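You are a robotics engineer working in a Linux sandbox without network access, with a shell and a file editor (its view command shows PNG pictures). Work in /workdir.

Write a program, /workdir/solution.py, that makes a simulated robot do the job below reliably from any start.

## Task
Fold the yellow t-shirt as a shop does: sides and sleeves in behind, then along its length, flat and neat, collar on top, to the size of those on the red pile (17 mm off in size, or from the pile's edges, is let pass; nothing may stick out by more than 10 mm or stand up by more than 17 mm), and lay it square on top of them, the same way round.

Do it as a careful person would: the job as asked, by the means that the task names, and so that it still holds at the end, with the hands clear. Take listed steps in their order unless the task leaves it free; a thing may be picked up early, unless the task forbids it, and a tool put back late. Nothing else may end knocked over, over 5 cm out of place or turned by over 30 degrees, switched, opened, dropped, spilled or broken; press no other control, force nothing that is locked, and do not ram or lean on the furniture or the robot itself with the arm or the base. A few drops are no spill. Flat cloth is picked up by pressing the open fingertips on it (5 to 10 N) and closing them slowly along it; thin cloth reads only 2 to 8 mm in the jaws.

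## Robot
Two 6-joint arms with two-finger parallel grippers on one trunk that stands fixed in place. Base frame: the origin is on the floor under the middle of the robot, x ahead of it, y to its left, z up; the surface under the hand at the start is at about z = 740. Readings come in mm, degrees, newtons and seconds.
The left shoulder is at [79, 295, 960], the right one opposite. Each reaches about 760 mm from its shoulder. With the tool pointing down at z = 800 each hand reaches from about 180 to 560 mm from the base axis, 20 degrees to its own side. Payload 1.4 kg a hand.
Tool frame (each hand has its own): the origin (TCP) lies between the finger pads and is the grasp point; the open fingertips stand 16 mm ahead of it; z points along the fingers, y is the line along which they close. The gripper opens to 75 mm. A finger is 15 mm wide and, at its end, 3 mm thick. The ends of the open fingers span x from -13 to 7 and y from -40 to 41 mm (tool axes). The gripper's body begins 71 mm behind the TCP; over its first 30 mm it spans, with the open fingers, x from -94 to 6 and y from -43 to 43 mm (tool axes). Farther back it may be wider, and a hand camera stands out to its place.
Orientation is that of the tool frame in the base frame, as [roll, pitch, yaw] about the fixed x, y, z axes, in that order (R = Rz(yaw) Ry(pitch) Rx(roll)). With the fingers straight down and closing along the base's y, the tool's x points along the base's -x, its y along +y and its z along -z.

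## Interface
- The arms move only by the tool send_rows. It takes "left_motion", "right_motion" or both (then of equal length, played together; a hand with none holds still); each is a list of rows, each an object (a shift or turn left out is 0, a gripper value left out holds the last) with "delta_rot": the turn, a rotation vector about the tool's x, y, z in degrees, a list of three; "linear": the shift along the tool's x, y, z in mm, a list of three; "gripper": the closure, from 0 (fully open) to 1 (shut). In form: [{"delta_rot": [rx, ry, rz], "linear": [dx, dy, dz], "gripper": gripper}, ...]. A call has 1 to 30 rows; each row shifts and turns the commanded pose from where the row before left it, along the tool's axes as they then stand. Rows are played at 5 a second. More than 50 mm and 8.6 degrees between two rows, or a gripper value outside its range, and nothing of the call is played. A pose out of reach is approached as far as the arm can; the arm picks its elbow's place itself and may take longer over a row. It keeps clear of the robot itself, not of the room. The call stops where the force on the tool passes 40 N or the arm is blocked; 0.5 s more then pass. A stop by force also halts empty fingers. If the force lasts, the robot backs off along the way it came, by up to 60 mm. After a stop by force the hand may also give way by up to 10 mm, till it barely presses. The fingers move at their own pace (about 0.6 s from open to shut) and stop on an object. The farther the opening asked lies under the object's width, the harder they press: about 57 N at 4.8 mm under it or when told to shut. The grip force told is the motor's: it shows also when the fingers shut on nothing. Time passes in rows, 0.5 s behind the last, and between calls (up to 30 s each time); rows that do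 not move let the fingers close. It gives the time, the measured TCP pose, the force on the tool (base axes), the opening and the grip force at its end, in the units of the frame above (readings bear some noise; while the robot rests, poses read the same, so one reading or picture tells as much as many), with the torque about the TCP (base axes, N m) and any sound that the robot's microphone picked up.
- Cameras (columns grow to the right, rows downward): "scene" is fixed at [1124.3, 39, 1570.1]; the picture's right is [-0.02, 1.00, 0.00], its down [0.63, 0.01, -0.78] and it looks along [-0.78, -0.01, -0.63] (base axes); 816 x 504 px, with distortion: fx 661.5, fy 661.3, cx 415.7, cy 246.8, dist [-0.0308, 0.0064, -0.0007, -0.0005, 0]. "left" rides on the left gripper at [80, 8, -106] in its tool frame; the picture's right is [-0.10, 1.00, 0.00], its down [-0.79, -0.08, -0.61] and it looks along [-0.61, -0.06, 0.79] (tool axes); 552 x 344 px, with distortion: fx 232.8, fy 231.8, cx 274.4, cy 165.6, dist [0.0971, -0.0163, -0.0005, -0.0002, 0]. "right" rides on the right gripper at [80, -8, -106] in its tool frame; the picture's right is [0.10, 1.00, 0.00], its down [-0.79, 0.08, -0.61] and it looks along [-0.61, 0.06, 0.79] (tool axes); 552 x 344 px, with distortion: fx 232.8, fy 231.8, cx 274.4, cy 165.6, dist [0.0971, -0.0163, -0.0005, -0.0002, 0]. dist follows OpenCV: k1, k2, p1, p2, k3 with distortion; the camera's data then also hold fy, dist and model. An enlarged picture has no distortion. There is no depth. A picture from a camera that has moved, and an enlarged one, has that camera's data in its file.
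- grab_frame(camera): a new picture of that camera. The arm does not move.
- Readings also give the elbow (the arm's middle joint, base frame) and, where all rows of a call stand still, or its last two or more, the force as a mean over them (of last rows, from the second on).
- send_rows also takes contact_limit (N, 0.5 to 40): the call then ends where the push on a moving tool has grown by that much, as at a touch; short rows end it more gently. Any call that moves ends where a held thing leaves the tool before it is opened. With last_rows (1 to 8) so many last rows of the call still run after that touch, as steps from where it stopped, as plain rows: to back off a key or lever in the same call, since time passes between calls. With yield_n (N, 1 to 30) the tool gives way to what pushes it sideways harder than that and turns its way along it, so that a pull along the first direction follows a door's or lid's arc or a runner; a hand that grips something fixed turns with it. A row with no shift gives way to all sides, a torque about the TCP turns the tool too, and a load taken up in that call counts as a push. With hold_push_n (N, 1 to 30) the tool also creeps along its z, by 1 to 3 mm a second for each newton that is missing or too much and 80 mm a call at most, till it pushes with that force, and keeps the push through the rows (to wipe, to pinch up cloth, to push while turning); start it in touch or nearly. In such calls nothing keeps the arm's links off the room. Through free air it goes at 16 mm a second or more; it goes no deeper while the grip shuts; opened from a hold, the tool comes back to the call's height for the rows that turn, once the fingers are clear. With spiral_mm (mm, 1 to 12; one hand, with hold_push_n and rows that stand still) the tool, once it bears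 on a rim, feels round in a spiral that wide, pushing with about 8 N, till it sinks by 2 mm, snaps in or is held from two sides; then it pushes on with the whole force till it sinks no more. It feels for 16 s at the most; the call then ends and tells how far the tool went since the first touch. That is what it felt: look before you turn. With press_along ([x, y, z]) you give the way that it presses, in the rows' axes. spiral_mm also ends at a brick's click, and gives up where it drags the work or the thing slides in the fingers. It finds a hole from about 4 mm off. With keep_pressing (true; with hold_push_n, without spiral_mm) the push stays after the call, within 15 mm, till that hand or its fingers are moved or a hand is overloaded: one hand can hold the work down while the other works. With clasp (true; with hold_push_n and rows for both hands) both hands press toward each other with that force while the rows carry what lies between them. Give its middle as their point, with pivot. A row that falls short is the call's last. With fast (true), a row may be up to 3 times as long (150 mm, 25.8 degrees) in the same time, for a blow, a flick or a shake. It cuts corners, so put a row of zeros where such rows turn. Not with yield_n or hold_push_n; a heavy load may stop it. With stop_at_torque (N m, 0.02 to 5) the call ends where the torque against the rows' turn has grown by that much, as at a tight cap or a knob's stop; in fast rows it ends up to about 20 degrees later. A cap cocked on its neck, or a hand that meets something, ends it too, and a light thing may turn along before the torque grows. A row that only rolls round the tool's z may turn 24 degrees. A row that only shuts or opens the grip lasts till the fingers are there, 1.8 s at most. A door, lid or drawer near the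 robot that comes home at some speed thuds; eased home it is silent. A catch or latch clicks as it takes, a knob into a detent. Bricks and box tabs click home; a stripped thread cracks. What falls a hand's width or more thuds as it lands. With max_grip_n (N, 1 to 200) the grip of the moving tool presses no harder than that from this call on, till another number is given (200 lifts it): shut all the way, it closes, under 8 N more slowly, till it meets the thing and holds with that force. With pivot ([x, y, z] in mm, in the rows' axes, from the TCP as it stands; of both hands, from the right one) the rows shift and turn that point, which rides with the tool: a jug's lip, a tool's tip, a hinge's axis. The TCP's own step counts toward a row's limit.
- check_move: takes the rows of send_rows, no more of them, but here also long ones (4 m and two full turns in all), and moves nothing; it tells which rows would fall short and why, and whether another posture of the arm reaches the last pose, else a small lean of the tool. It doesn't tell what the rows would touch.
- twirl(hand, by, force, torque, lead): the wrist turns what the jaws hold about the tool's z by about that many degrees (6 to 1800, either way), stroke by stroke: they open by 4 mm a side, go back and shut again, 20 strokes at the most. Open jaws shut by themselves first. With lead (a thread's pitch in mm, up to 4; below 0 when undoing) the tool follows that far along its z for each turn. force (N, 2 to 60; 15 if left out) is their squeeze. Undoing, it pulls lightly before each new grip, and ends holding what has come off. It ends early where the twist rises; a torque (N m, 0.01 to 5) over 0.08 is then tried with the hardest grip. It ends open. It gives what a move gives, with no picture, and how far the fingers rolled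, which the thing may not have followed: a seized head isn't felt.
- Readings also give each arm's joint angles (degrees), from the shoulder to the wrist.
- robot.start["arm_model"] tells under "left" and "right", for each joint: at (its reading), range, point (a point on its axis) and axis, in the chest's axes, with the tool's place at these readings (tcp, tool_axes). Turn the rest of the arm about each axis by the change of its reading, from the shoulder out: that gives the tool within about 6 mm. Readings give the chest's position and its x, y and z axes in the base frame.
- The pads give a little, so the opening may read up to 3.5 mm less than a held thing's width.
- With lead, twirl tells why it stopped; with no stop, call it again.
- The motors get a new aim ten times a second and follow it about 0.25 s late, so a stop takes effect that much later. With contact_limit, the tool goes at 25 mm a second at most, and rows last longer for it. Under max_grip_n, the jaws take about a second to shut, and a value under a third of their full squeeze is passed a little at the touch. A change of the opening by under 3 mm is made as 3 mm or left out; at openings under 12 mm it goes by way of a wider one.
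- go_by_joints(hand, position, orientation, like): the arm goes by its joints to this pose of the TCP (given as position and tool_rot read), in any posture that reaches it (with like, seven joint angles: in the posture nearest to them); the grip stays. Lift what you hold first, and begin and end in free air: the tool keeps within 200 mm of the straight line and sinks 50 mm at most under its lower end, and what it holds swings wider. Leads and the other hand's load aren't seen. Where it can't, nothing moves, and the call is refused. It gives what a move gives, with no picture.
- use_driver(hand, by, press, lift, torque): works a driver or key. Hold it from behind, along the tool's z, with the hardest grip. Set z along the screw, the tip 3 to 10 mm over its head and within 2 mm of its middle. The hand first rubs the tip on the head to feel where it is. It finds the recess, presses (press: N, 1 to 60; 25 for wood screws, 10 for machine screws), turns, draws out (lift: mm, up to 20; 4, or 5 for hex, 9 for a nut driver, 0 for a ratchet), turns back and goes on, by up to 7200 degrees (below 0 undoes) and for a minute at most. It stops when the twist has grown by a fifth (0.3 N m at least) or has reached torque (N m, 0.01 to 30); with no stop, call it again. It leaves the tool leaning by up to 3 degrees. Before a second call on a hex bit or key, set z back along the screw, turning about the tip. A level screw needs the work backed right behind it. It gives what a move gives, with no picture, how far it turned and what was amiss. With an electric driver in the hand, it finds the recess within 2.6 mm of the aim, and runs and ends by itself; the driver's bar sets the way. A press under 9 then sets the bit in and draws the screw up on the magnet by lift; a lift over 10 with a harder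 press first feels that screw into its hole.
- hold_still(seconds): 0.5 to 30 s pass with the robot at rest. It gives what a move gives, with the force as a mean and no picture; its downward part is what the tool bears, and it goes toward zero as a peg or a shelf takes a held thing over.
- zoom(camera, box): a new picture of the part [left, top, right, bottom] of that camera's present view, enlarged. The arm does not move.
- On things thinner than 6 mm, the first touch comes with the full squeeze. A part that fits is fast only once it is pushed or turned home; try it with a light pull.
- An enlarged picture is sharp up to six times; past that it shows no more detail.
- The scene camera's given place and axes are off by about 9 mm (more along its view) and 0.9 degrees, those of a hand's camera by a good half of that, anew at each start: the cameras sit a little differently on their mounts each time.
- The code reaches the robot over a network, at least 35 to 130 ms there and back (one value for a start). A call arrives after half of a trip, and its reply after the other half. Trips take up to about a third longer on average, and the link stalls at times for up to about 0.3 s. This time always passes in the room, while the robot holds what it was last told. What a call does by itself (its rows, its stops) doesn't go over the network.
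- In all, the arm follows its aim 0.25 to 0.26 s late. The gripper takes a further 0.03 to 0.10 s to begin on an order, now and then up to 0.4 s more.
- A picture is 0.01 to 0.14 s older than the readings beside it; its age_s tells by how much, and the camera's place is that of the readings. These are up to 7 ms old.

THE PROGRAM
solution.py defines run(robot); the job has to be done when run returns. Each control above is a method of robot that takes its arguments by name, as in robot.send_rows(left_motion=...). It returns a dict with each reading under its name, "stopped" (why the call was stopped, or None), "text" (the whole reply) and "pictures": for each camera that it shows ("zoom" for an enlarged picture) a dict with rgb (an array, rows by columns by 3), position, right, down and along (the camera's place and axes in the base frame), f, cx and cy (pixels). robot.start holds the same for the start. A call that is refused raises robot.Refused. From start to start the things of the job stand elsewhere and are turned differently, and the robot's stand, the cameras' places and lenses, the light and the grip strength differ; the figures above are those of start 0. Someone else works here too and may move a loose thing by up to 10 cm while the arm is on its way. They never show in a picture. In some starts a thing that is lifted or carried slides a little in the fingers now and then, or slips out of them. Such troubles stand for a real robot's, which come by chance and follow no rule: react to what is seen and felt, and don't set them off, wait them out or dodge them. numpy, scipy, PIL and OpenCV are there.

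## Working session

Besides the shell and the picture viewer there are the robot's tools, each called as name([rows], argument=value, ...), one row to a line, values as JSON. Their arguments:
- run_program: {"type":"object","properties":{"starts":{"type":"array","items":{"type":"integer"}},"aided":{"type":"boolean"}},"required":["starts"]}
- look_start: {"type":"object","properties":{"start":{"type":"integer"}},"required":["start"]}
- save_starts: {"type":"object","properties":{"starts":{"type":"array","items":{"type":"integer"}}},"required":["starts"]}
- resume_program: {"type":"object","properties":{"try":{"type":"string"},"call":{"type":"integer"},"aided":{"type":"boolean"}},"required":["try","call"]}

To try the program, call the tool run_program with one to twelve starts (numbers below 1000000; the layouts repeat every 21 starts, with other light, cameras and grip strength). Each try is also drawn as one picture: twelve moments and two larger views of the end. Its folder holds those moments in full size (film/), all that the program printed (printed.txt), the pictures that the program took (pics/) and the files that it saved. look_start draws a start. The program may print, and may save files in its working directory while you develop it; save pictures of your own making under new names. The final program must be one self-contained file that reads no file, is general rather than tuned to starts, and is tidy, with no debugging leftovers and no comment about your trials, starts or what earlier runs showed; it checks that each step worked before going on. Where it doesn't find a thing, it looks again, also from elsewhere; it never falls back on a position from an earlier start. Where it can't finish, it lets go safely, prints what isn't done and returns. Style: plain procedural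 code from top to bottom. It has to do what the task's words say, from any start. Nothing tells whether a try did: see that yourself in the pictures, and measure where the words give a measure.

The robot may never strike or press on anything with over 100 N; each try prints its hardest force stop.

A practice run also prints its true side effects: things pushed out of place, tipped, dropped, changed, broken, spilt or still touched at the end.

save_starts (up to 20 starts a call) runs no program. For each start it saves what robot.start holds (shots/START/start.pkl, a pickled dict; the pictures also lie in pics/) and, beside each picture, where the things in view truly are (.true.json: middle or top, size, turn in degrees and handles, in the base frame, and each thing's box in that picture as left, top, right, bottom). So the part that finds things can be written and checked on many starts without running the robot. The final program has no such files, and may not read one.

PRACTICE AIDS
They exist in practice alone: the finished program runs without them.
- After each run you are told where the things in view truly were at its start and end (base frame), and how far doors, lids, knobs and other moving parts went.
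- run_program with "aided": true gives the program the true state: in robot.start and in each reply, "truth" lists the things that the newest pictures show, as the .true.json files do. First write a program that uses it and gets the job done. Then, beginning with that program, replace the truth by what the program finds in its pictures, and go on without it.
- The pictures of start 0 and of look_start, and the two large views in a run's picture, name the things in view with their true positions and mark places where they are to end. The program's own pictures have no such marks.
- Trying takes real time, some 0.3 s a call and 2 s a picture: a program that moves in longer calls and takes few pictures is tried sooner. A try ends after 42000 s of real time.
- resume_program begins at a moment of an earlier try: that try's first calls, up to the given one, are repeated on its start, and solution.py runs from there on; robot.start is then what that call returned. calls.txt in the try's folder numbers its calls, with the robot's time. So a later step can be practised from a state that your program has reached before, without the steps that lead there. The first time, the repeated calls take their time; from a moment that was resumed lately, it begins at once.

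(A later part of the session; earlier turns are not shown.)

```bash
cd /workdir/dev; cat parts/p4_spread.py
```

```text
# ---------------------------------------------------------------- spreading the shirt

LONGEST_HANG = 520.0
DRAWS = [(0, 0), (110, 0), (210, 0), (210, -20), (210, 20)]
DRAW_GRIP = np.array([[-45.0, 0]])                       # where cloth that has been laid is pressed to draw it on
WIDEST_GRIP = 124                                        # from the collar, along the shoulder
TUG_GRIPS = mirrored([-10, 80])                          # on the shoulders, beside the collar


def way_up(first, top, level, hang, count=6):
    """Places through which a hand lifts cloth till it hangs free above `top`, and the share of the way."""
    share = np.linspace(0, 1, count + 1)
    heights = first[2] + 30 + (level + hang + 15 - first[2] - 30) * (1 - (1 - share) ** 1.3)
    return np.vstack([first, at_height(first[:2] + (top - first[:2]) * share[:, None] ** 1.3, heights)]), np.r_[0, share]


def way_down(lay, level, hang, run):
    """Places through which a hand lays hanging cloth out behind it; it draws the cloth at first and ends steeply."""
    share = np.array([0.87, 0.72, 0.56, 0.4, 0.26, 0.13, 0.05, 0])
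    return at_height(lay[:2] - run * share[:, None] ** 1.35 * heading(lay[2]), level + 15 + hang * share)


def plan_draw_out(bot, grip, jaws, level):
    """The move that lifts the shirt at one grip and lays it out in a line, so that its lowest point trails."""
    lays = all_poses(bot)
    lying = [[-x, y] for x in (120, 300, 470) for y in (-90, 90)]
    lays = lays[lying_room(bot, placed(lays, lying)).min(1) > -60]
    tops = moved(lays, -LONGEST_HANG)[:, :2]
    common = ease(lying_room(bot, placed(lays, lying)), off_platform(tops) - 30) + length(tops - grip) / 1500
    for ends in ([[0, 0], [-410, 40]], [[0, 0], [-480, -40]]):
        common += np.min([pinching_cost(bot, hands, lays, ends, None) for hands in (HANDS, HANDS[::-1])], 0) / 2
    options = []
    for hand in HANDS:
        cost = common + ease(laying_room(bot, hand, lays[:, :2]), pinching_room(bot, hand, grip[None]),
                             lifting_room(bot, hand, at_height(tops, bot.table_z + LONGEST_HANG + 15)))
        options += [(cost[i], hand, lays[i], tops[i]) for i in best_few(lays, cost, 3)]
    for _, hand, lay, top in sorted(options, key=lambda option: option[0]):
        track = np.vstack([way_up(at_height(grip, level), top, bot.table_z, LONGEST_HANG)[0],
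                           way_down(lay, bot.table_z, LONGEST_HANG, LONGEST_HANG)])
        move = plan_move(bot, {hand: track}, {hand: jaws}, np.zeros(len(track)), (50, 1000))
        if move.strain < UNFIT - 3:
            move.kind, move.lay, move.lying = "line", lay, to_table(lay, lying + [[20, 0], [-LONGEST_HANG, 0]])
            move.speeds = np.r_[150, [480] * 6, [400] * 5, [260] * 3]
            return move


def swing_to(hands, apart, lays, side):
    """How far the line between two hands turns, without their crossing, from the bearing `apart` to its place in each lay."""
    ahead = 90 * SIDE[hands[0]]
    return wrap(lays[..., 2] + 90 * side - ahead) - wrap(apart - ahead)


def laying_cost(bot, hands, lays, side, cloth):
    """How hard it is for two hands to lay hanging cloth out, the first hand ending on this side (1 left) of each lay."""
    ends, tops = (dict(zip(hands, np.moveaxis(placed(lays, mirrored([x, side * cloth.span / 2])), 1, 0))) for x in (0, -cloth.run))
    cost = ease(pair_room(bot, ends), pair_room(bot, tops))
    for hand in hands:
        cost += ease(710 - length(ends[hand] - bot.arms[hand].root[:2]), off_platform(ends[hand]) - 40, off_pile(bot, ends[hand]) - 35,
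                     off_platform(tops[hand]) - 15,
                     lifting_room(bot, hand, at_height(tops[hand], bot.table_z + cloth.hang + 15)) + 10)
    return cost


def plan_lay(bot, hands, grips, jaws, lay, side, cloth):
    """The move that lifts cloth at two grips and lays it out."""
    apart = grips[0] - grips[1]
    swing = swing_to(hands, bearing(apart), lay, side)
    up, share = way_up(at_height(grips.mean(0), bot.table_z), moved(lay, -cloth.run)[:2], bot.table_z, cloth.hang)
    middles = np.vstack([up, way_down(lay, bot.table_z, cloth.hang, cloth.run)])
    share = np.r_[share, np.ones(len(middles) - len(share))]
    spans = length(apart) + (cloth.span - length(apart)) * share
    halves = at_height(heading(bearing(apart) + swing * share) * spans[:, None] / 2, 0)
    move = plan_move(bot, dict(zip(hands, (middles + halves, middles - halves))), dict(zip(hands, jaws)), swing * share,
                     cloth.slack, dict.fromkeys(hands, np.r_[cloth.comb * heading(lay[2]), 0]))
    move.speeds = np.r_[150, [min(cloth.hang + 60, 380)] * (len(middles) - 5), [200] * 3]
    return move


def drawn_on(lays, way, swing):
    """The poses of cloth, laid at these poses, that is drawn on so far at an angle to its axis; it turns as a trailer does."""
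    return moved(moved(lays, 0, 0, swing), way, 0, -swing * np.exp(-way / 250))


def lay_options(bot, grips, cloth, lying, wanted, way, swing):
    """The most promising lays after which the cloth is drawn on like this: the cost, the hands, the side and the lay of each.

    Till it is drawn on, its end may lie on the pile or hang a little over the table's rim.
    """
    lays = all_poses(bot)
    trail = placed(lays, np.vstack([lying, mirrored([-cloth.run, 120])]))
    rooms = np.minimum(table_room(bot, trail) + 110, off_platform(trail) + 20) if way else lying_room(bot, trail)
    lays, common = lays[rooms.min(1) > -50], ease(rooms[rooms.min(1) > -50])
    rests = drawn_on(lays, way, swing)
    if way:
        track = np.hstack([placed(poses, DRAW_GRIP) for poses in (lays, rests)])
        common += (4 + way / 60 + abs(swing) / 6 + ease(lying_room(bot, placed(rests, lying)))
                   + np.min([ease(pinching_room(bot, hand, track) - 15) for hand in HANDS], 0))
    options = []
    for side, hands in itertools.product((1, -1), (HANDS, HANDS[::-1])):
        cost = (common + laying_cost(bot, hands, lays, side, cloth) + pinching_cost(bot, hands, np.zeros((1, 3)), grips, None)
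                + 0.5 * (swing_to(hands, bearing(grips[0] - grips[1]), lays, side) / 120) ** 2)
        fair = np.flatnonzero(cost < cost.min() + 18)
        cost = cost[fair] + wanted(rests[fair], side)
        options += [(cost[i], hands, side, lays[fair[i]]) for i in best_few(lays[fair], cost, 4)]
    return sorted(options, key=lambda option: option[0])[:8]


def pinching_strain(bot, grips, jaws):
    return plan_draw(bot, grips, grips, bot.table_z, jaws, 0).strain


def plan_spread(bot, kind, grips, jaws, cloth, lying, wanted):
    """The best move that lifts the shirt at two grips, stretches it and lays it out behind the hands; None if there is none.

    `lying` are points of the cloth in the frame of a lay.
    `wanted(lays, side)` gives the further cost of each lay in which the first grip ends on that side (1 left).
    Where the hands have little room in common, one of them then draws the cloth on.
    """
    if pinching_strain(bot, grips, jaws[0]) > UNFIT - 3:
        return None
    best = None
    for way, swing in cloth.draws:
        if best and best.cost < 12:
            break
        for cost, hands, side, lay in lay_options(bot, grips, cloth, lying, wanted, way, swing):
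            if best and best.cost < cost + 1.5:
                break
            move = plan_lay(bot, hands, grips, jaws, lay, side, cloth)
            move.kind, move.side, move.cost, move.lay = kind, side, cost + move.strain / 3, drawn_on(lay, way, swing)
            move.lying = to_table(move.lay, lying)
            if way:
                poses = np.array([drawn_on(lay, gone, swing) for gone in np.linspace(0, way, 6)])
                move.then = plan_slide(bot, poses, [((hand,), DRAW_GRIP, 0) for hand in HANDS])
                move.cost += move.then.cost / 2
            if move.strain < UNFIT - 3 and move.cost < (best.cost if best else np.inf):
                best = move
    return best


def regrip_cost(bot, poses, grips, jaws=None):
    return np.min([pinching_cost(bot, hands, poses, grips, jaws) for hands in (HANDS, HANDS[::-1])], 0)


def plan_by_ends(bot, shirt, kind, ends, regrips):
    """Spread the shirt by two tips that lie far apart; it should then be easy to pinch at each pair of `regrips`."""
    grips, jaws = zip(*(grip_at_tip(shirt, end) for end in ends))
    cloth = SimpleNamespace(span=max(length(grips[0] - grips[1]) + 30, 450), hang=320, run=335, slack=(50, 70), comb=0, draws=DRAWS[:1])
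    lying = np.vstack([mirrored(point) for point in ((10, 250), (10, 80), (-160, 200), (-160, 70), (-310, 140), (-310, 40))])

    def wanted(lays, side):
        return np.mean([np.minimum(regrip_cost(bot, lays, pair), 20) for pair in regrips], 0)

    return plan_spread(bot, kind, np.array(grips), jaws, cloth, lying, wanted)


def plan_from_line(bot, shirt, lay):
    """Spread a shirt that was laid in a line by its two ends; if one is a cuff, the shoulders come to trail."""
    along = from_table(lay, shirt.outline)[:, 0]
    ends = [tip_near(shirt, shirt.outline[i], 25) for i in (along.argmax(), along.argmin())]
    regrips = [np.multiply(pair, [1, side]) for pair in ([[-175, 165], [-280, -90]], [[-15, 205], [-230, 40]]) for side in (1, -1)]
    return np.ptp(along) > 360 and plan_by_ends(bot, shirt, "ends", ends, regrips)


def plan_from_ends(bot, shirt, lay):
    """Spread a shirt that was laid by two ends anew, by the tip that trailed and by one of them.

    A notch between that tip and the nearer end is an armpit, so that the tip and the farther end are cuffs. Else it is the hem.
    """
    (x, y), blunt = from_table(lay, shirt.outline).T, 100 * cloth_around(shirt, 40)
    tips = [np.argmax(y + 0.3 * x - blunt), np.argmin(x + 1.5 * blunt), np.argmax(0.3 * x - y - blunt)]
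    edges = [np.roll(shirt.outline, -first, 0)[:(last - first) % len(x) + 1] for first, last in zip(tips, tips[1:])]
    short, long = sorted(edges, key=lambda edge: length(edge[-1] - edge[0]))
    if from_table(np.r_[short[0], bearing(short[-1] - short[0])], short)[:, 1].mean() > 6:
        return plan_by_ends(bot, shirt, "cuffs", long[[0, -1]], [mirrored([-290, 130])])
    hem = hem_between(*short[[0, -1]])
    return hem is not None and plan_by_hem(bot, hem, hem_grips(shirt, hem), None)


def shoulder_grips(shirt, pose, farthest):
    """Two places just inside the shoulders, as far from the collar as both run on unfolded."""
    steps, facing = np.arange(7, farthest // 4 + 3), outward(shirt.outline, 4)
    runs = [(length(shirt.outline - to_table(pose, [0, side * 53])).argmin() + side * steps) % len(facing) for side in (1, -1)]
    unfolded = np.all([np.abs(side * wrap(facing[run] - pose[2]) - 33) < 32 for side, run in zip((1, -1), runs)], 0)
    last = max(np.cumprod(unfolded).sum() - 3, 0)
    return np.array([shirt.outline[run[last]] - 14 * heading(facing[run[last]]) for run in runs])


def hem_grips(shirt, pose):
    return to_table(pose, grips_near(shirt, pose, mirrored(HEM_CORNER), 13))


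def plan_by_shoulders(bot, pose, grips, face_up):
    """Lay the shirt out flat by grips on its shoulders, if possible face down and where it is easily folded."""
    distance = length(from_table(pose, grips) - mirrored([-13, 47])).mean()
    x, y = -14 - 0.42 * distance, 50 + 0.9 * distance
    dev_say("shoulders at", x, y, from_table(pose, grips))  #DEV
    cloth = SimpleNamespace(span=max(2 * y, length(grips[0] - grips[1])) + 8, hang=SHIRT_LENGTH + x, run=SHIRT_LENGTH + x + 45,
                            slack=(35, 30), comb=25, draws=DRAWS)

    def wanted(lays, side):
        if face_up != (side < 0):
            return 20 + regrip_cost(bot, lays, mirrored([0, 125]), 0)
        if face_up:
            return regrip_cost(bot, lays, mirrored(HEM_CORNER - [x - 13, 30])) + 0.3 * np.minimum(folding_cost(bot, moved(lays, -x)), 20)
        return folding_cost(bot, moved(lays, -x)) + 0.3 * np.minimum(regrip_cost(bot, lays, TUG_GRIPS - [x - 10, 0]), 10)

    move = plan_spread(bot, "shoulders", grips, [pose[2]] * 2, cloth, LYING - [x, 0], wanted)
    if move:
        move.neck, move.face_up = moved(move.lay, -x)[:2], face_up != (move.side < 0)
    return move


def plan_by_hem(bot, pose, grips, face_up):
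    """Lay the shirt out by grips at the corners of its hem: face down if its face is known, and with the shoulders in reach."""
    apart = length(grips[0] - grips[1])
    cloth = SimpleNamespace(span=np.clip(290, apart + 10, apart + 70), hang=415, run=450, slack=(45, 45), comb=25, draws=DRAWS)
    lying = np.vstack([mirrored(point) for point in ((15, 155), (15, 50), (-130, 160), (-130, 50), (-270, 220), (-270, 70), (-350, 170), (-420, 60))])

    def wanted(lays, side):
        if face_up != (side > 0):
            return regrip_cost(bot, lays, mirrored([-370, 125]), 0) + (8 if face_up is None else 20)
        folding = folding_cost(bot, moved(lays, -417, 0, 180))
        return np.minimum(regrip_cost(bot, lays, mirrored([-360, 155]), 0) + 0.1 * np.minimum(folding, 20), 0.7 * folding + 6)

    move = plan_spread(bot, "hem", grips, [pose[2]] * 2, cloth, lying, wanted)
    if move:
        move.neck, move.face_up = moved(move.lay, -415)[:2], None if face_up is None else face_up != (move.side > 0)
    return move


def plan_tug(bot, shirt, yoke):
    """The short pull at the collar that draws a ridge out of the yoke of a shirt whose body lies flat; else None."""
    pose = flat_pose(bot, shirt, yoke, HEM_RIM, 0)
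    if pose is None or off_box(from_table(pose, yoke[:2]), np.array([-70, -40]), np.array([-7, 40])) > 0:
        return None
    for points in (TUG_GRIPS, TUG_GRIPS.mean(0)[None]):
        grips = grips_near(shirt, yoke, points, 11)
        ends = to_table(pose, grips + [8, from_table(pose, yoke[:2])[1] / 2])
        move = plan_draw(bot, to_table(yoke, grips), ends, bot.table_z - 3, yoke[2], 0)
        move.kind, move.opening, move.lying, move.neck, move.face_up = "tug", 30.0, to_table(pose, LYING), pose[:2], False
        dev_say("tug? strain %.1f" % move.strain, from_table(pose, yoke[:2]))  #DEV
        if move.strain < 4 * EASY:
            return move


def plan_line(bot, shirt, last):
    """The move that draws the shirt out by a cuff, or else by the sharpest tip that a hand can reach."""
    out_of_reach = np.maximum(25 - np.max([pinching_room(bot, hand, shirt.outline) for hand in HANDS], 0), 0)
    cost = cloth_around(shirt, 40) + out_of_reach / 40
    if last and last.kind == "line":
        cost += 0.001 * from_table(last.lay, shirt.outline)[:, 0]
    else:
        cuff = to_table(match_rim(shirt, CUFF_RIM)[0], HALF_SHIRT[5:7])
        cost += 0.004 * length(shirt.outline[:, None] - cuff).min(1)
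    for _ in range(5):
        tip = shirt.outline[cost.argmin()]
        grip, jaws = grip_at_tip(shirt, tip)
        move = plan_draw_out(bot, grip, jaws, bot.pile.top if off_pile(bot, grip) < -10 else bot.table_z)
        if move:
            return move
        cost += (length(shirt.outline - tip) < 50) + out_of_reach / 50


def plan_off_pile(bot, shirt):
    """The move that takes the shirt off the pile, if most of it lies there; else None."""
    if np.mean(off_pile(bot, shirt.points) < 0) < 0.6:
        return None
    rim = np.maximum(off_pile(bot, shirt.points), map_value(shirt.distance, shirt.points))
    distance = np.min([length(shirt.points - bot.arms[hand].root[:2]) for hand in HANDS], 0)
    cost = 5 * np.maximum(rim + 35, 0) + 3 * np.maximum(distance - 630, 0) + length(from_table(bot.pile.pose, shirt.points) - [100, 90])
    return plan_draw_out(bot, shirt.points[cost.argmin()], bot.pile.pose[2], bot.pile.top)


def flat_pose(bot, shirt, pose, part, leeway):
    """The pose of a shirt near the given one if this part of its body and shoulders lies flat, as far as it is on the table; else None."""
    part = part & ((table_room(bot, to_table(pose, SHIRT_RIM)) > 5) | HEM_RIM)
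    pose, _ = match_rim(shirt, BODY_RIM & part, pose[2] + np.arange(-36, 37, 3.0))
    gaps = rim_gaps(shirt, pose)[0]
    dev_say("flat?", pose, "gaps body %.0f yoke %.0f" % (gaps[part & BODY_RIM].max(), gaps[part & (RIM_X > -30)].max(initial=-99)))  #DEV
    return pose if gaps[part & (BODY_RIM | (RIM_X > -30))].max() < 15 + leeway else None


def sleeve_tip(shirt, pose, side):
    """The middle of the outermost part of a sleeve, in the shirt's frame."""
    x, y = from_table(pose, shirt.points).T * [[1], [side]]
    reach = np.max(y, where=x > -270, initial=0)
    return np.array([np.mean(x[(x > -270) & (y > reach - 35)]), side * reach])


def sleeves_reach(shirt, pose):
    """How far from the shirt's axis the shorter of its sleeves ends."""
    return min(side * sleeve_tip(shirt, pose, side)[1] for side in (1, -1))


def ready_pose(bot, shirt, yoke, leeway):
    """The pose of a shirt, with its neck at `yoke`, that lies flat enough to be folded; else None."""
    pose = flat_pose(bot, shirt, yoke, True, leeway)
    if pose is None or length(pose[:2] - yoke[:2]) > 22 + leeway:
        return None
    dev_say("sleeves", [sleeve_tip(shirt, pose, side) for side in (1, -1)], "neck", from_table(pose, yoke[:2]))  #DEV
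    return pose if sleeves_reach(shirt, pose) > 192 - 2 * leeway else None


def plan_sleeves(bot, shirt, yoke, pose, times):
    """One more lay by the shoulders, of which there were so many, if a sleeve of the flat shirt lies doubled and that is easy; else None.

    A doubled sleeve swings out when the shirt is folded along its length.
    """
    if sleeves_reach(shirt, pose) < 214 - 5 * times and times < 4:
        grips = shoulder_grips(shirt, yoke, WIDEST_GRIP)
        move = length(grips[0] - grips[1]) > 240 and plan_by_shoulders(bot, yoke, grips, False)
        dev_say("sleeves again?", length(grips[0] - grips[1]), move and move.cost)  #DEV
        if move and move.cost < 17:
            return move


def plan_reach(bot, shirt, pose, grips, face_up):
    """The slide that brings two grips well within reach of the hands, if they aren't; else None. The shirt lies at this pose."""
    def strain_at(goal):
        return pinching_strain(bot, to_table(goal, own) - [12, 0], goal[2]) / 2

    own = from_table(pose, grips)
    move = (pinching_strain(bot, grips, pose[2]) > UNFIT - 3
            and plan_way(bot, shirt, pose, lambda poses: regrip_cost(bot, poses, own, 0), strain_at, UNFIT / 2))
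    dev_say("reach?", move and move.cost)  #DEV
    if move:
        move.lay, move.neck, move.face_up = move.goal, move.goal[:2], face_up
        move.lying = to_table(move.goal, from_table(pose, shirt.outline[::20]))
        return move


def plan_next_lay(bot, shirt, yoke, hem, face_up, moves):
    """The better of the lays by the shoulders and by the hem after these kinds of moves, or a slide that makes way for one."""
    def price(move):
        again = moves[-1:] == [move.kind] and bool(move.face_up) == bool(face_up)
        return move.cost + {"shoulders": 0, "hem": 3, "slide": 22}[move.kind] + 8 * again

    holds = []
    if yoke is not None and moves.count("shoulders") < 3:
        holds.append((plan_by_shoulders, yoke, shoulder_grips(shirt, yoke, 80 if face_up else WIDEST_GRIP)))
    if hem is not None and moves.count("hem") < 3 and [kind for kind in moves if kind not in ("slide", "tug")][-2:] != ["hem"] * 2:
        holds.append((plan_by_hem, hem, hem_grips(shirt, hem)))
    options = list(filter(None, (plan(bot, pose, grips, face_up) for plan, pose, grips in holds)))
    dev_say("lays", [(move.kind, round(price(move))) for move in options])  #DEV
    if min(map(price, options), default=np.inf) > 26 and moves[-3:] != ["slide"] * 3:
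        options += filter(None, (plan_reach(bot, shirt, pose, grips, face_up) for _, pose, grips in holds))
    return min(options, default=None, key=price)


def spread(bot):
    """Work on the shirt till it lies flat and face down; gives it and its pose. One that is partly folded is first drawn out in a line."""
    shirt, last, moves = find_shirt(bot, None, 8), None, []
    while time_left(bot) > ROUND / 3:
        move, kind = plan_off_pile(bot, shirt), last and last.kind
        if not move and len(shirt.points) * CELL ** 2 > (65000 if last or moves else 120000):
            yoke, hem, face_up = find_yoke(shirt, last and last.neck), find_hem(shirt), last and last.face_up
            if yoke is None and hem is not None and table_room(bot, hem[:2]) < 10 and has_chest(shirt, hem):
                yoke = hem
            if yoke is not None:
                face_up = bool(kind == "slide" and face_up) or shows_front(bot, shirt, yoke, bot.table_z + 3)
            if yoke is not None and not face_up:
                move = moves.count("tug") < 3 and moves[-2:] != ["tug"] * 2 and plan_tug(bot, shirt, yoke)
                pose = None if move else ready_pose(bot, shirt, yoke, 1.5 * max(len(moves) - 4, 0))
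                if pose is not None:
                    move = plan_sleeves(bot, shirt, yoke, pose, moves.count("shoulders"))
                    if not move:
                        return shirt, pose
            if hem is None and kind in ("shoulders", "cuffs", "slide"):
                hem = trailing_hem(shirt, last.lay)
            move = move or plan_next_lay(bot, shirt, yoke, hem, face_up, moves)
        if not move and kind in ("line", "ends"):
            move = (plan_from_line if kind == "line" else plan_from_ends)(bot, shirt, last.lay)
        move = move or plan_line(bot, shirt, last)
        if not move:
            raise GiveUp("the shirt is not spread out: no hand can lift it")
        last = move if (slide if move.kind == "slide" else carry_out)(bot, move) else None
        if last and last.then:
            slide(bot, last.then)
        moves = [] if move.kind == "line" else moves + [move.kind]
        shirt = find_shirt(bot, move.lying if last else np.vstack([move.lying, shirt.outline[::20]]))
    raise GiveUp("the shirt is not spread out")
```

```bash
cd /workdir/dev; cat parts/p5_fold.py parts/p7_run.py
```

```text
# ---------------------------------------------------------------- folding

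SIDE_GRIPS = np.array([[-140.0, 190], [-420, 145]])       # about where a sleeve and the hem are pinched
SIDE_SLACK = np.array([48.0, 32])                        # so much of the flap goes into its bend, there
LONGEST_TRIM = 60.0                                      # so far a flap may be drawn on beyond its planned end
COLLAR_GRIPS = mirrored([SHIRT_LENGTH / 2 - 17, 64])     # from the middle of the strip
SPREADING = 17.0                                         # by so much the folded shirt widens as it settles
ONE_HANDED = 6.0                                         # the handicap of a fold by one hand


def arc(start, end, level, drop):
    """The way of a hand that turns a flap over without pulling at the cloth that lies; it ends this far above the level."""
    share = np.linspace(0, 1, 9)
    heights = drop * share + (10 + 0.3 * length(end - start)) * np.sin(np.pi * share)
    return at_height(start + (end - start) * (1 - np.cos(np.pi * share[:, None])) / 2, level + heights)


def plan_pull(bot, pose, grips, ends, drop, combs):
    """The move that pinches at one or two grips and turns the cloth over in an arc to these ends, all in the frame of a pose.

    Each of `combs` tells how far the opened fingers go on and up, to lay the flap's edge flat.
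    """
    starts, ends = to_table(pose, grips), to_table(pose, ends)
    way = unit((ends - starts).mean(0))
    tracks = [arc(start, end, bot.table_z, drop) for start, end in zip(starts, ends)]
    move = easiest(plan_move(bot, dict(zip(hands, tracks)), dict.fromkeys(hands, bearing(way)), np.zeros(len(tracks[0])), (30, 25),
                             {hand: np.r_[on * way, up] for hand, (on, up) in zip(hands, combs)}) for hands in (HANDS, HANDS[::-1]))
    move.follows = np.eye(2) - 2 * np.outer(way, way)
    return move


def pull_cost(bot, poses, grips, ends):
    """Roughly how hard that move is at each of many poses."""
    way = unit(np.mean(ends - grips, 0))
    costs = []
    for hands in (HANDS, HANDS[::-1]):
        places = dict(zip(hands, np.moveaxis(placed(poses, ends + 20 * way), 1, 0)))
        costs.append(pinching_cost(bot, hands, poses, grips, bearing(way))
                     + ease(pair_room(bot, places) + 30, *(laying_room(bot, hand, places[hand]) for hand in places)))
    return np.min(costs, 0)


def side_cost(bot, poses, side, part=slice(None)):
    ends = SIDE_GRIPS * [1, -1] + np.outer(bot.pile.size[1] + SIDE_SLACK - 15, [0, 1])
    return pull_cost(bot, poses, SIDE_GRIPS[part] * [1, side], ends[part] * [1, side])


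def one_handed_side_cost(bot, poses, side):
    return side_cost(bot, poses, side, [0]) + side_cost(bot, poses, side, [1])


def collar_grips(strip, pose, inset):
    """Places just inside the strip's end beside the two corners of its collar, in its frame; so little of the end is left free to curl."""
    rim = from_table(pose, strip.outline)
    corners = np.array([rim[np.argmax(rim[:, 0] + 0.15 * side * rim[:, 1] - 1000 * (side * rim[:, 1] < 10))] for side in (1, -1)])
    corners[:, 1] = corners[:, 1].mean() + np.maximum(np.ptp(corners[:, 1]) / 2, 69) * np.array([1, -1])
    return grips_near(strip, pose, corners - [inset, 0], inset)


def collar_ends(bot, grips):
    """Where grips at the shoulders of the strip, given from its middle, go when it is folded along its length."""
    return grips * [-1, 1] + [SHIRT_LENGTH - 2 * (bot.pile.size[0] - 1), 0]


def pack_after(bot, strips):
    """The poses of the pack that strips with their middles at these poses give."""
    return moved(strips, SHIRT_LENGTH / 2 - 1.5 * bot.pile.size[0] - 12, 0, 180)


def pack_price(bot, packs):
    """What it adds to the work that the pack lies at these poses; it can be slid, and turned a little, at a price."""
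    aside = from_table(bot.pile.pose, packs[:, :2])[:, 1]
    sliding = 1.5 + np.abs(wrap(packs[:, 2] - bot.pile.pose[2])) / 45 + np.clip(210 - np.abs(aside), 0, 90) / 30
    return ease(lying_room(bot, placed(packs, np.vstack([corners_of(bot.pile.size), [0, 0]])))) + np.minimum(0.4 * tow_cost(bot, packs), sliding)


def length_cost(bot, strips, grips=COLLAR_GRIPS):
    """Roughly how hard it is to fold strips at these poses along their length and to bring the pack to the pile."""
    return pull_cost(bot, strips, grips, collar_ends(bot, grips)) + pack_price(bot, pack_after(bot, strips))


def strip_price(bot, poses):
    """What it adds to the work that the shirt lies at these poses when its sides are in; it can be slid, at a price."""
    return np.minimum(0.3 * length_cost(bot, moved(poses, -SHIRT_LENGTH / 2)), 2 + np.abs(wrap(poses[:, 2] - bot.pile.pose[2] - 180)) / 120)


def folding_cost(bot, poses):
    """How hard it is to fold a shirt that lies flat at these poses: by two hands, or where it lies by one."""
    sides = [side_cost(bot, poses, side) for side in (1, -1)]
    alone = sum(one_handed_side_cost(bot, poses, side) for side in (1, -1))
    return np.minimum(np.minimum(*sides) + 0.6 * np.minimum(np.maximum(*sides), 4), ONE_HANDED + 0.5 * alone) + strip_price(bot, poses)


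def through_neck(shirt, pose):
    """The pose of a flat shirt, turned about the middle of the hem so that its axis runs through the middle of the neck."""
    neck = from_table(pose, find_neck(shirt)[1][:2])
    swing = np.degrees(neck[1] / SHIRT_LENGTH) if length(neck) < 28 else 0
    return moved(moved(pose, -SHIRT_LENGTH, 0, swing), SHIRT_LENGTH)


def folded_edge(bot, shirt, pose, side):
    """The straight edge on one side of a shirt, as the pose of its point beside the collar."""
    x, y = from_table(pose, shirt.outline).T
    on_edge = (side * y > 20) & (x > 25 - SHIRT_LENGTH) & (x < -45)
    if on_edge.sum() > 40:
        slope, offset = np.polyfit(x[on_edge], y[on_edge], 1)
        dev_say("edge", side, "at collar %.0f hem %.0f" % (side * offset, side * (offset - 430 * slope)), "rough %.1f" % np.abs(y[on_edge] - slope * x[on_edge] - offset).max())  #DEV
        if np.std(y[on_edge] - slope * x[on_edge]) < 8 and abs(slope) < 0.1 and abs(side * (offset - 100 * slope) - (bot.pile.size[1] - SPREADING) / 2) < 25:
            return moved(pose, 0, offset, np.degrees(np.arctan(slope)))
    raise Spoilt("a side is not folded in straight")


def edge_beyond(bot, views, line, side, stretch=(-SHIRT_LENGTH, 0)):
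    """By some views, how far a stretch of an edge that faces to one side lies beyond a line: its course at the hem and at the collar."""
    grid = np.moveaxis(np.mgrid[max(stretch[0], 15 - SHIRT_LENGTH):min(stretch[1], -40):8, -45:75], 0, -1)
    places = at_height(to_table(line, grid * [1, side]), bot.table_z + 7).astype(np.float32)
    points = []
    for view in views:
        bare, yellow, _ = np.moveaxis(seen_at(bot, view, view.masks, places) > 127, -1, 0)
        points.append(grid[:, :-14][yellow[:, :-14] & ~yellow[:, 1:-13] & bare[:, 6:-8] & bare[:, 14:]])
    x, y = np.vstack(points).T
    dev_edge(bot, side, x, y)  #DEV
    if len(x) < 8:
        return None
    return least_squares(lambda ends: np.r_[(np.interp(x, [-SHIRT_LENGTH, 0], ends) - y) / 5, np.diff(ends) / 15],
                         [np.median(y)] * 2, loss="cauchy").x


def onto_line(bot, marks, line, side, other_edge):
    """The shifts of the hands, still holding a side's flap, that roll its fold onto a line; one hand minds only the part beside it."""
    views = [snap(bot, hand) for hand in marks]
    along = from_table(line, np.array(list(marks.values()))[:, :2])[:, 0]
    beyond = edge_beyond(bot, views, line, side, (along.min() - 90, along.max() + 90))
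    inward = np.r_[heading(line[2] - 90 * side), 0]
    if beyond is None:
        return {hand: mark + 24 * inward - tip_now(bot, hand) for hand, mark in marks.items()}
    opposite = None if other_edge is None else edge_beyond(bot, views, other_edge, -side)
    dev_say("   beyond", beyond, "opposite", opposite)  #DEV
    beyond = beyond + (0 if opposite is None else np.clip(opposite.mean(), -20, 20))
    pulled = np.array([(tip_now(bot, hand) - mark) @ inward for hand, mark in marks.items()])
    pulls = np.clip(2 * np.interp(along, [-SHIRT_LENGTH, 0], beyond), -20, np.minimum(LONGEST_TRIM - pulled, 40))
    return {hand: pull * inward for hand, pull in zip(marks, pulls)}


def find_unfolded(bot, pose, folded_side):
    """Look at a shirt that should lie flat near a pose, but for one folded side (0 for none)."""
    shirt = find_shirt(bot, to_table(pose, SHIRT_CORNERS), 5)
    pose = flat_pose(bot, shirt, pose, RIM_Y * folded_side < 55, 13)
    if pose is None:
        raise Spoilt("the shirt no longer lies flat")
    return shirt, pose


def side_way(bot, grips, ends, opening, trim, outlook):
    """The two functions that try_move takes, for turning a side over at these grips; `outlook` prices what comes after it."""
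    def plan_at(pose):
        move = plan_pull(bot, pose, grips, ends, 22, [(25, 8 if x > -300 else -3) for x, _ in grips])
        move.kind, move.opening, move.trim = "side", opening, trim
        return move

    return lambda poses: pull_cost(bot, poses, grips, ends) + outlook(poses), plan_at


def side_grips(shirt, pose, side, line, misses):
    """Where to pinch a side's sleeve and hem, and where these go when it is folded on a line; in the shirt's frame."""
    grips = grips_near(shirt, pose, np.array([sleeve_tip(shirt, pose, side), HEM_CORNER * [1, side]]), 13 + 3 * misses)
    x, y = from_table(line, to_table(pose, grips)).T
    return grips, from_table(pose, to_table(line, np.c_[x, side * np.minimum(SIDE_SLACK, 0.6 * side * y) - y]))


def fold_rest(bot, pose, side, line, trim):
    """Turn over the hem's corner of a side whose sleeve is in, unless it has come along."""
    for misses in range(3):
        grips, ends = side_grips(find_shirt(bot, to_table(pose, SHIRT_CORNERS), 5), pose, side, line, misses)
        dev_say("rest", grips, ends)  #DEV
        if side * (grips - ends)[1, 1] < 8:
            return
        move = side_way(bot, grips[1:], ends[1:], 26 + 5 * misses, trim, None)[1](pose)
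        if move.strain < 5 * EASY and carry_out(bot, move):
            return
    raise Spoilt("a side is not folded in")


def fold_side(bot, shirt, pose, side, folded_side):
    """Fold one side in with its sleeve, by both hands at once or else bit by bit; gives the pose at which the shirt then lies."""
    def next_by_both(poses):
        return strip_price(bot, poses) if folded_side else 0.4 * np.minimum(side_cost(bot, poses, -side), 4)

    def next_by_one(poses):
        later = strip_price(bot, poses) + (0 if folded_side else np.minimum(0.3 * one_handed_side_cost(bot, poses, -side), 3))
        return side_cost(bot, poses, side, [1]) + later

    def trim(bot, marks):
        return onto_line(bot, marks, line, side, other_edge)

    misses, width = 0, bot.pile.size[1] - SPREADING
    for _ in range(8):
        other_edge = folded_edge(bot, shirt, pose, folded_side) if folded_side else None
        line = moved(other_edge, 0, side * width, side * 0.3) if folded_side else moved(through_neck(shirt, pose), 0, side * width / 2)
        grips, ends = side_grips(shirt, pose, side, line, misses)
        dev_line(line, side)  #DEV
        move, pose = try_move(bot, shirt, pose, (4 * misses, *side_way(bot, grips, ends, 26 + 5 * misses, trim, next_by_both)),
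                              (ONE_HANDED, *side_way(bot, grips[:1], ends[:1], 26 + 5 * misses, trim, next_by_one)))
        if move:
            if len(move.paths) == 1:
                fold_rest(bot, pose, side, line, trim)
            return pose
        misses += move is False
        shirt, pose = find_unfolded(bot, pose, folded_side)
    raise Spoilt("a side is not folded in")


def length_way(bot, grips, opening):
    """The two functions that try_move takes, for folding the strip along its length by these grips."""
    def plan_at(pose):
        move = plan_pull(bot, pose, grips, collar_ends(bot, grips), 28, [(28, -6)] * 2)
        move.kind, move.opening, move.trim = "length", opening, onto_marks
        move.strain += 0.5 * pack_price(bot, pack_after(bot, pose[None]))[0]
        return move

    return lambda poses: length_cost(bot, poses, grips), plan_at


def fold_length(bot, pose):
    """Fold the collar end of the long strip, whose middle is near this pose, over its hem; gives the pose of the pack."""
    misses, wanted = 0, np.array([SHIRT_LENGTH, bot.pile.size[1] - SPREADING])
    for _ in range(8):
        strip = find_shirt(bot, to_table(pose, corners_of(wanted + 40)), 7)
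        pose, size = measure_folded(strip, pose[2])
        dev_folded(bot, strip, pose, size)  #DEV
        if misses and size[0] < bot.pile.size[0] + 50:                   # the collar was dropped, but over the hem
            return moved(pose, 0, 0, 180)
        if (np.abs(size - wanted) > [45, 18]).any():
            raise Spoilt("the sides are not folded in to the pile's width")
        corners = collar_grips(strip, pose, 10 + 4 * misses)
        neck = grips_near(strip, pose, corners.mean(0)[None], 10 + 4 * misses)
        move, pose = try_move(bot, strip, pose, (0, *length_way(bot, corners, 32 + 4 * misses)),
                              (4 * ONE_HANDED, *length_way(bot, neck, 32 + 4 * misses)))
        if move:
            return pack_after(bot, pose)
        misses += move is False
    raise Spoilt("the shirt is not folded along its length")


def fold(bot, shirt, pose):
    """Fold a shirt that lies flat and face down; gives the pose of the pack, which has the collar on top."""
    first = min((1, -1), key=lambda side: side_cost(bot, pose[None], side)[0])
    pose = fold_side(bot, shirt, pose, first, 0)
    shirt, pose = find_unfolded(bot, pose, first)
    pose = fold_side(bot, shirt, pose, -first, first)
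    return fold_length(bot, moved(pose, -SHIRT_LENGTH / 2))
# ---------------------------------------------------------------- the job

def do_job(bot):
    """Spread, fold and stack the shirt, afresh while it doesn't come out well and there is time; gives what is amiss at the end.

    The more time there is left, the farther within the limits the work has to be.
    """
    survey(bot)
    find_pile(bot)
    for rounds in range(1, MOST_ROUNDS + 1):
        try:
            pack = fold(bot, *spread(bot))
            faults = tidy_on_pile(bot, tow_onto_pile(bot, pack))
        except Spoilt as reason:
            faults = {str(reason): np.inf}
        rounds_left = min(MOST_ROUNDS - rounds, time_left(bot) / max(ROUND, (time.time() - bot.began) / rounds))
        dev_spoilt(bot, faults, rounds_left)  #DEV
        if rounds_left < 0.8 or max(faults.values()) <= max(1 - 0.6 * rounds_left, -2):
            return [fault for fault, excess in faults.items() if excess > 0]


def run(robot):
    bot = wake(robot)
    try:
        faults = do_job(bot)
    except (GiveUp, robot.Refused) as reason:
        faults = [str(reason)]
        if any(holding(bot, hand) for hand in HANDS):
            let_go(bot, {hand: [] for hand in HANDS})
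    print("Not done: " + "; ".join(faults) if faults else "The shirt is folded and lies on the pile.")
    travel(bot, dict.fromkeys(HANDS, PARKED), FULL_OPENING)
```

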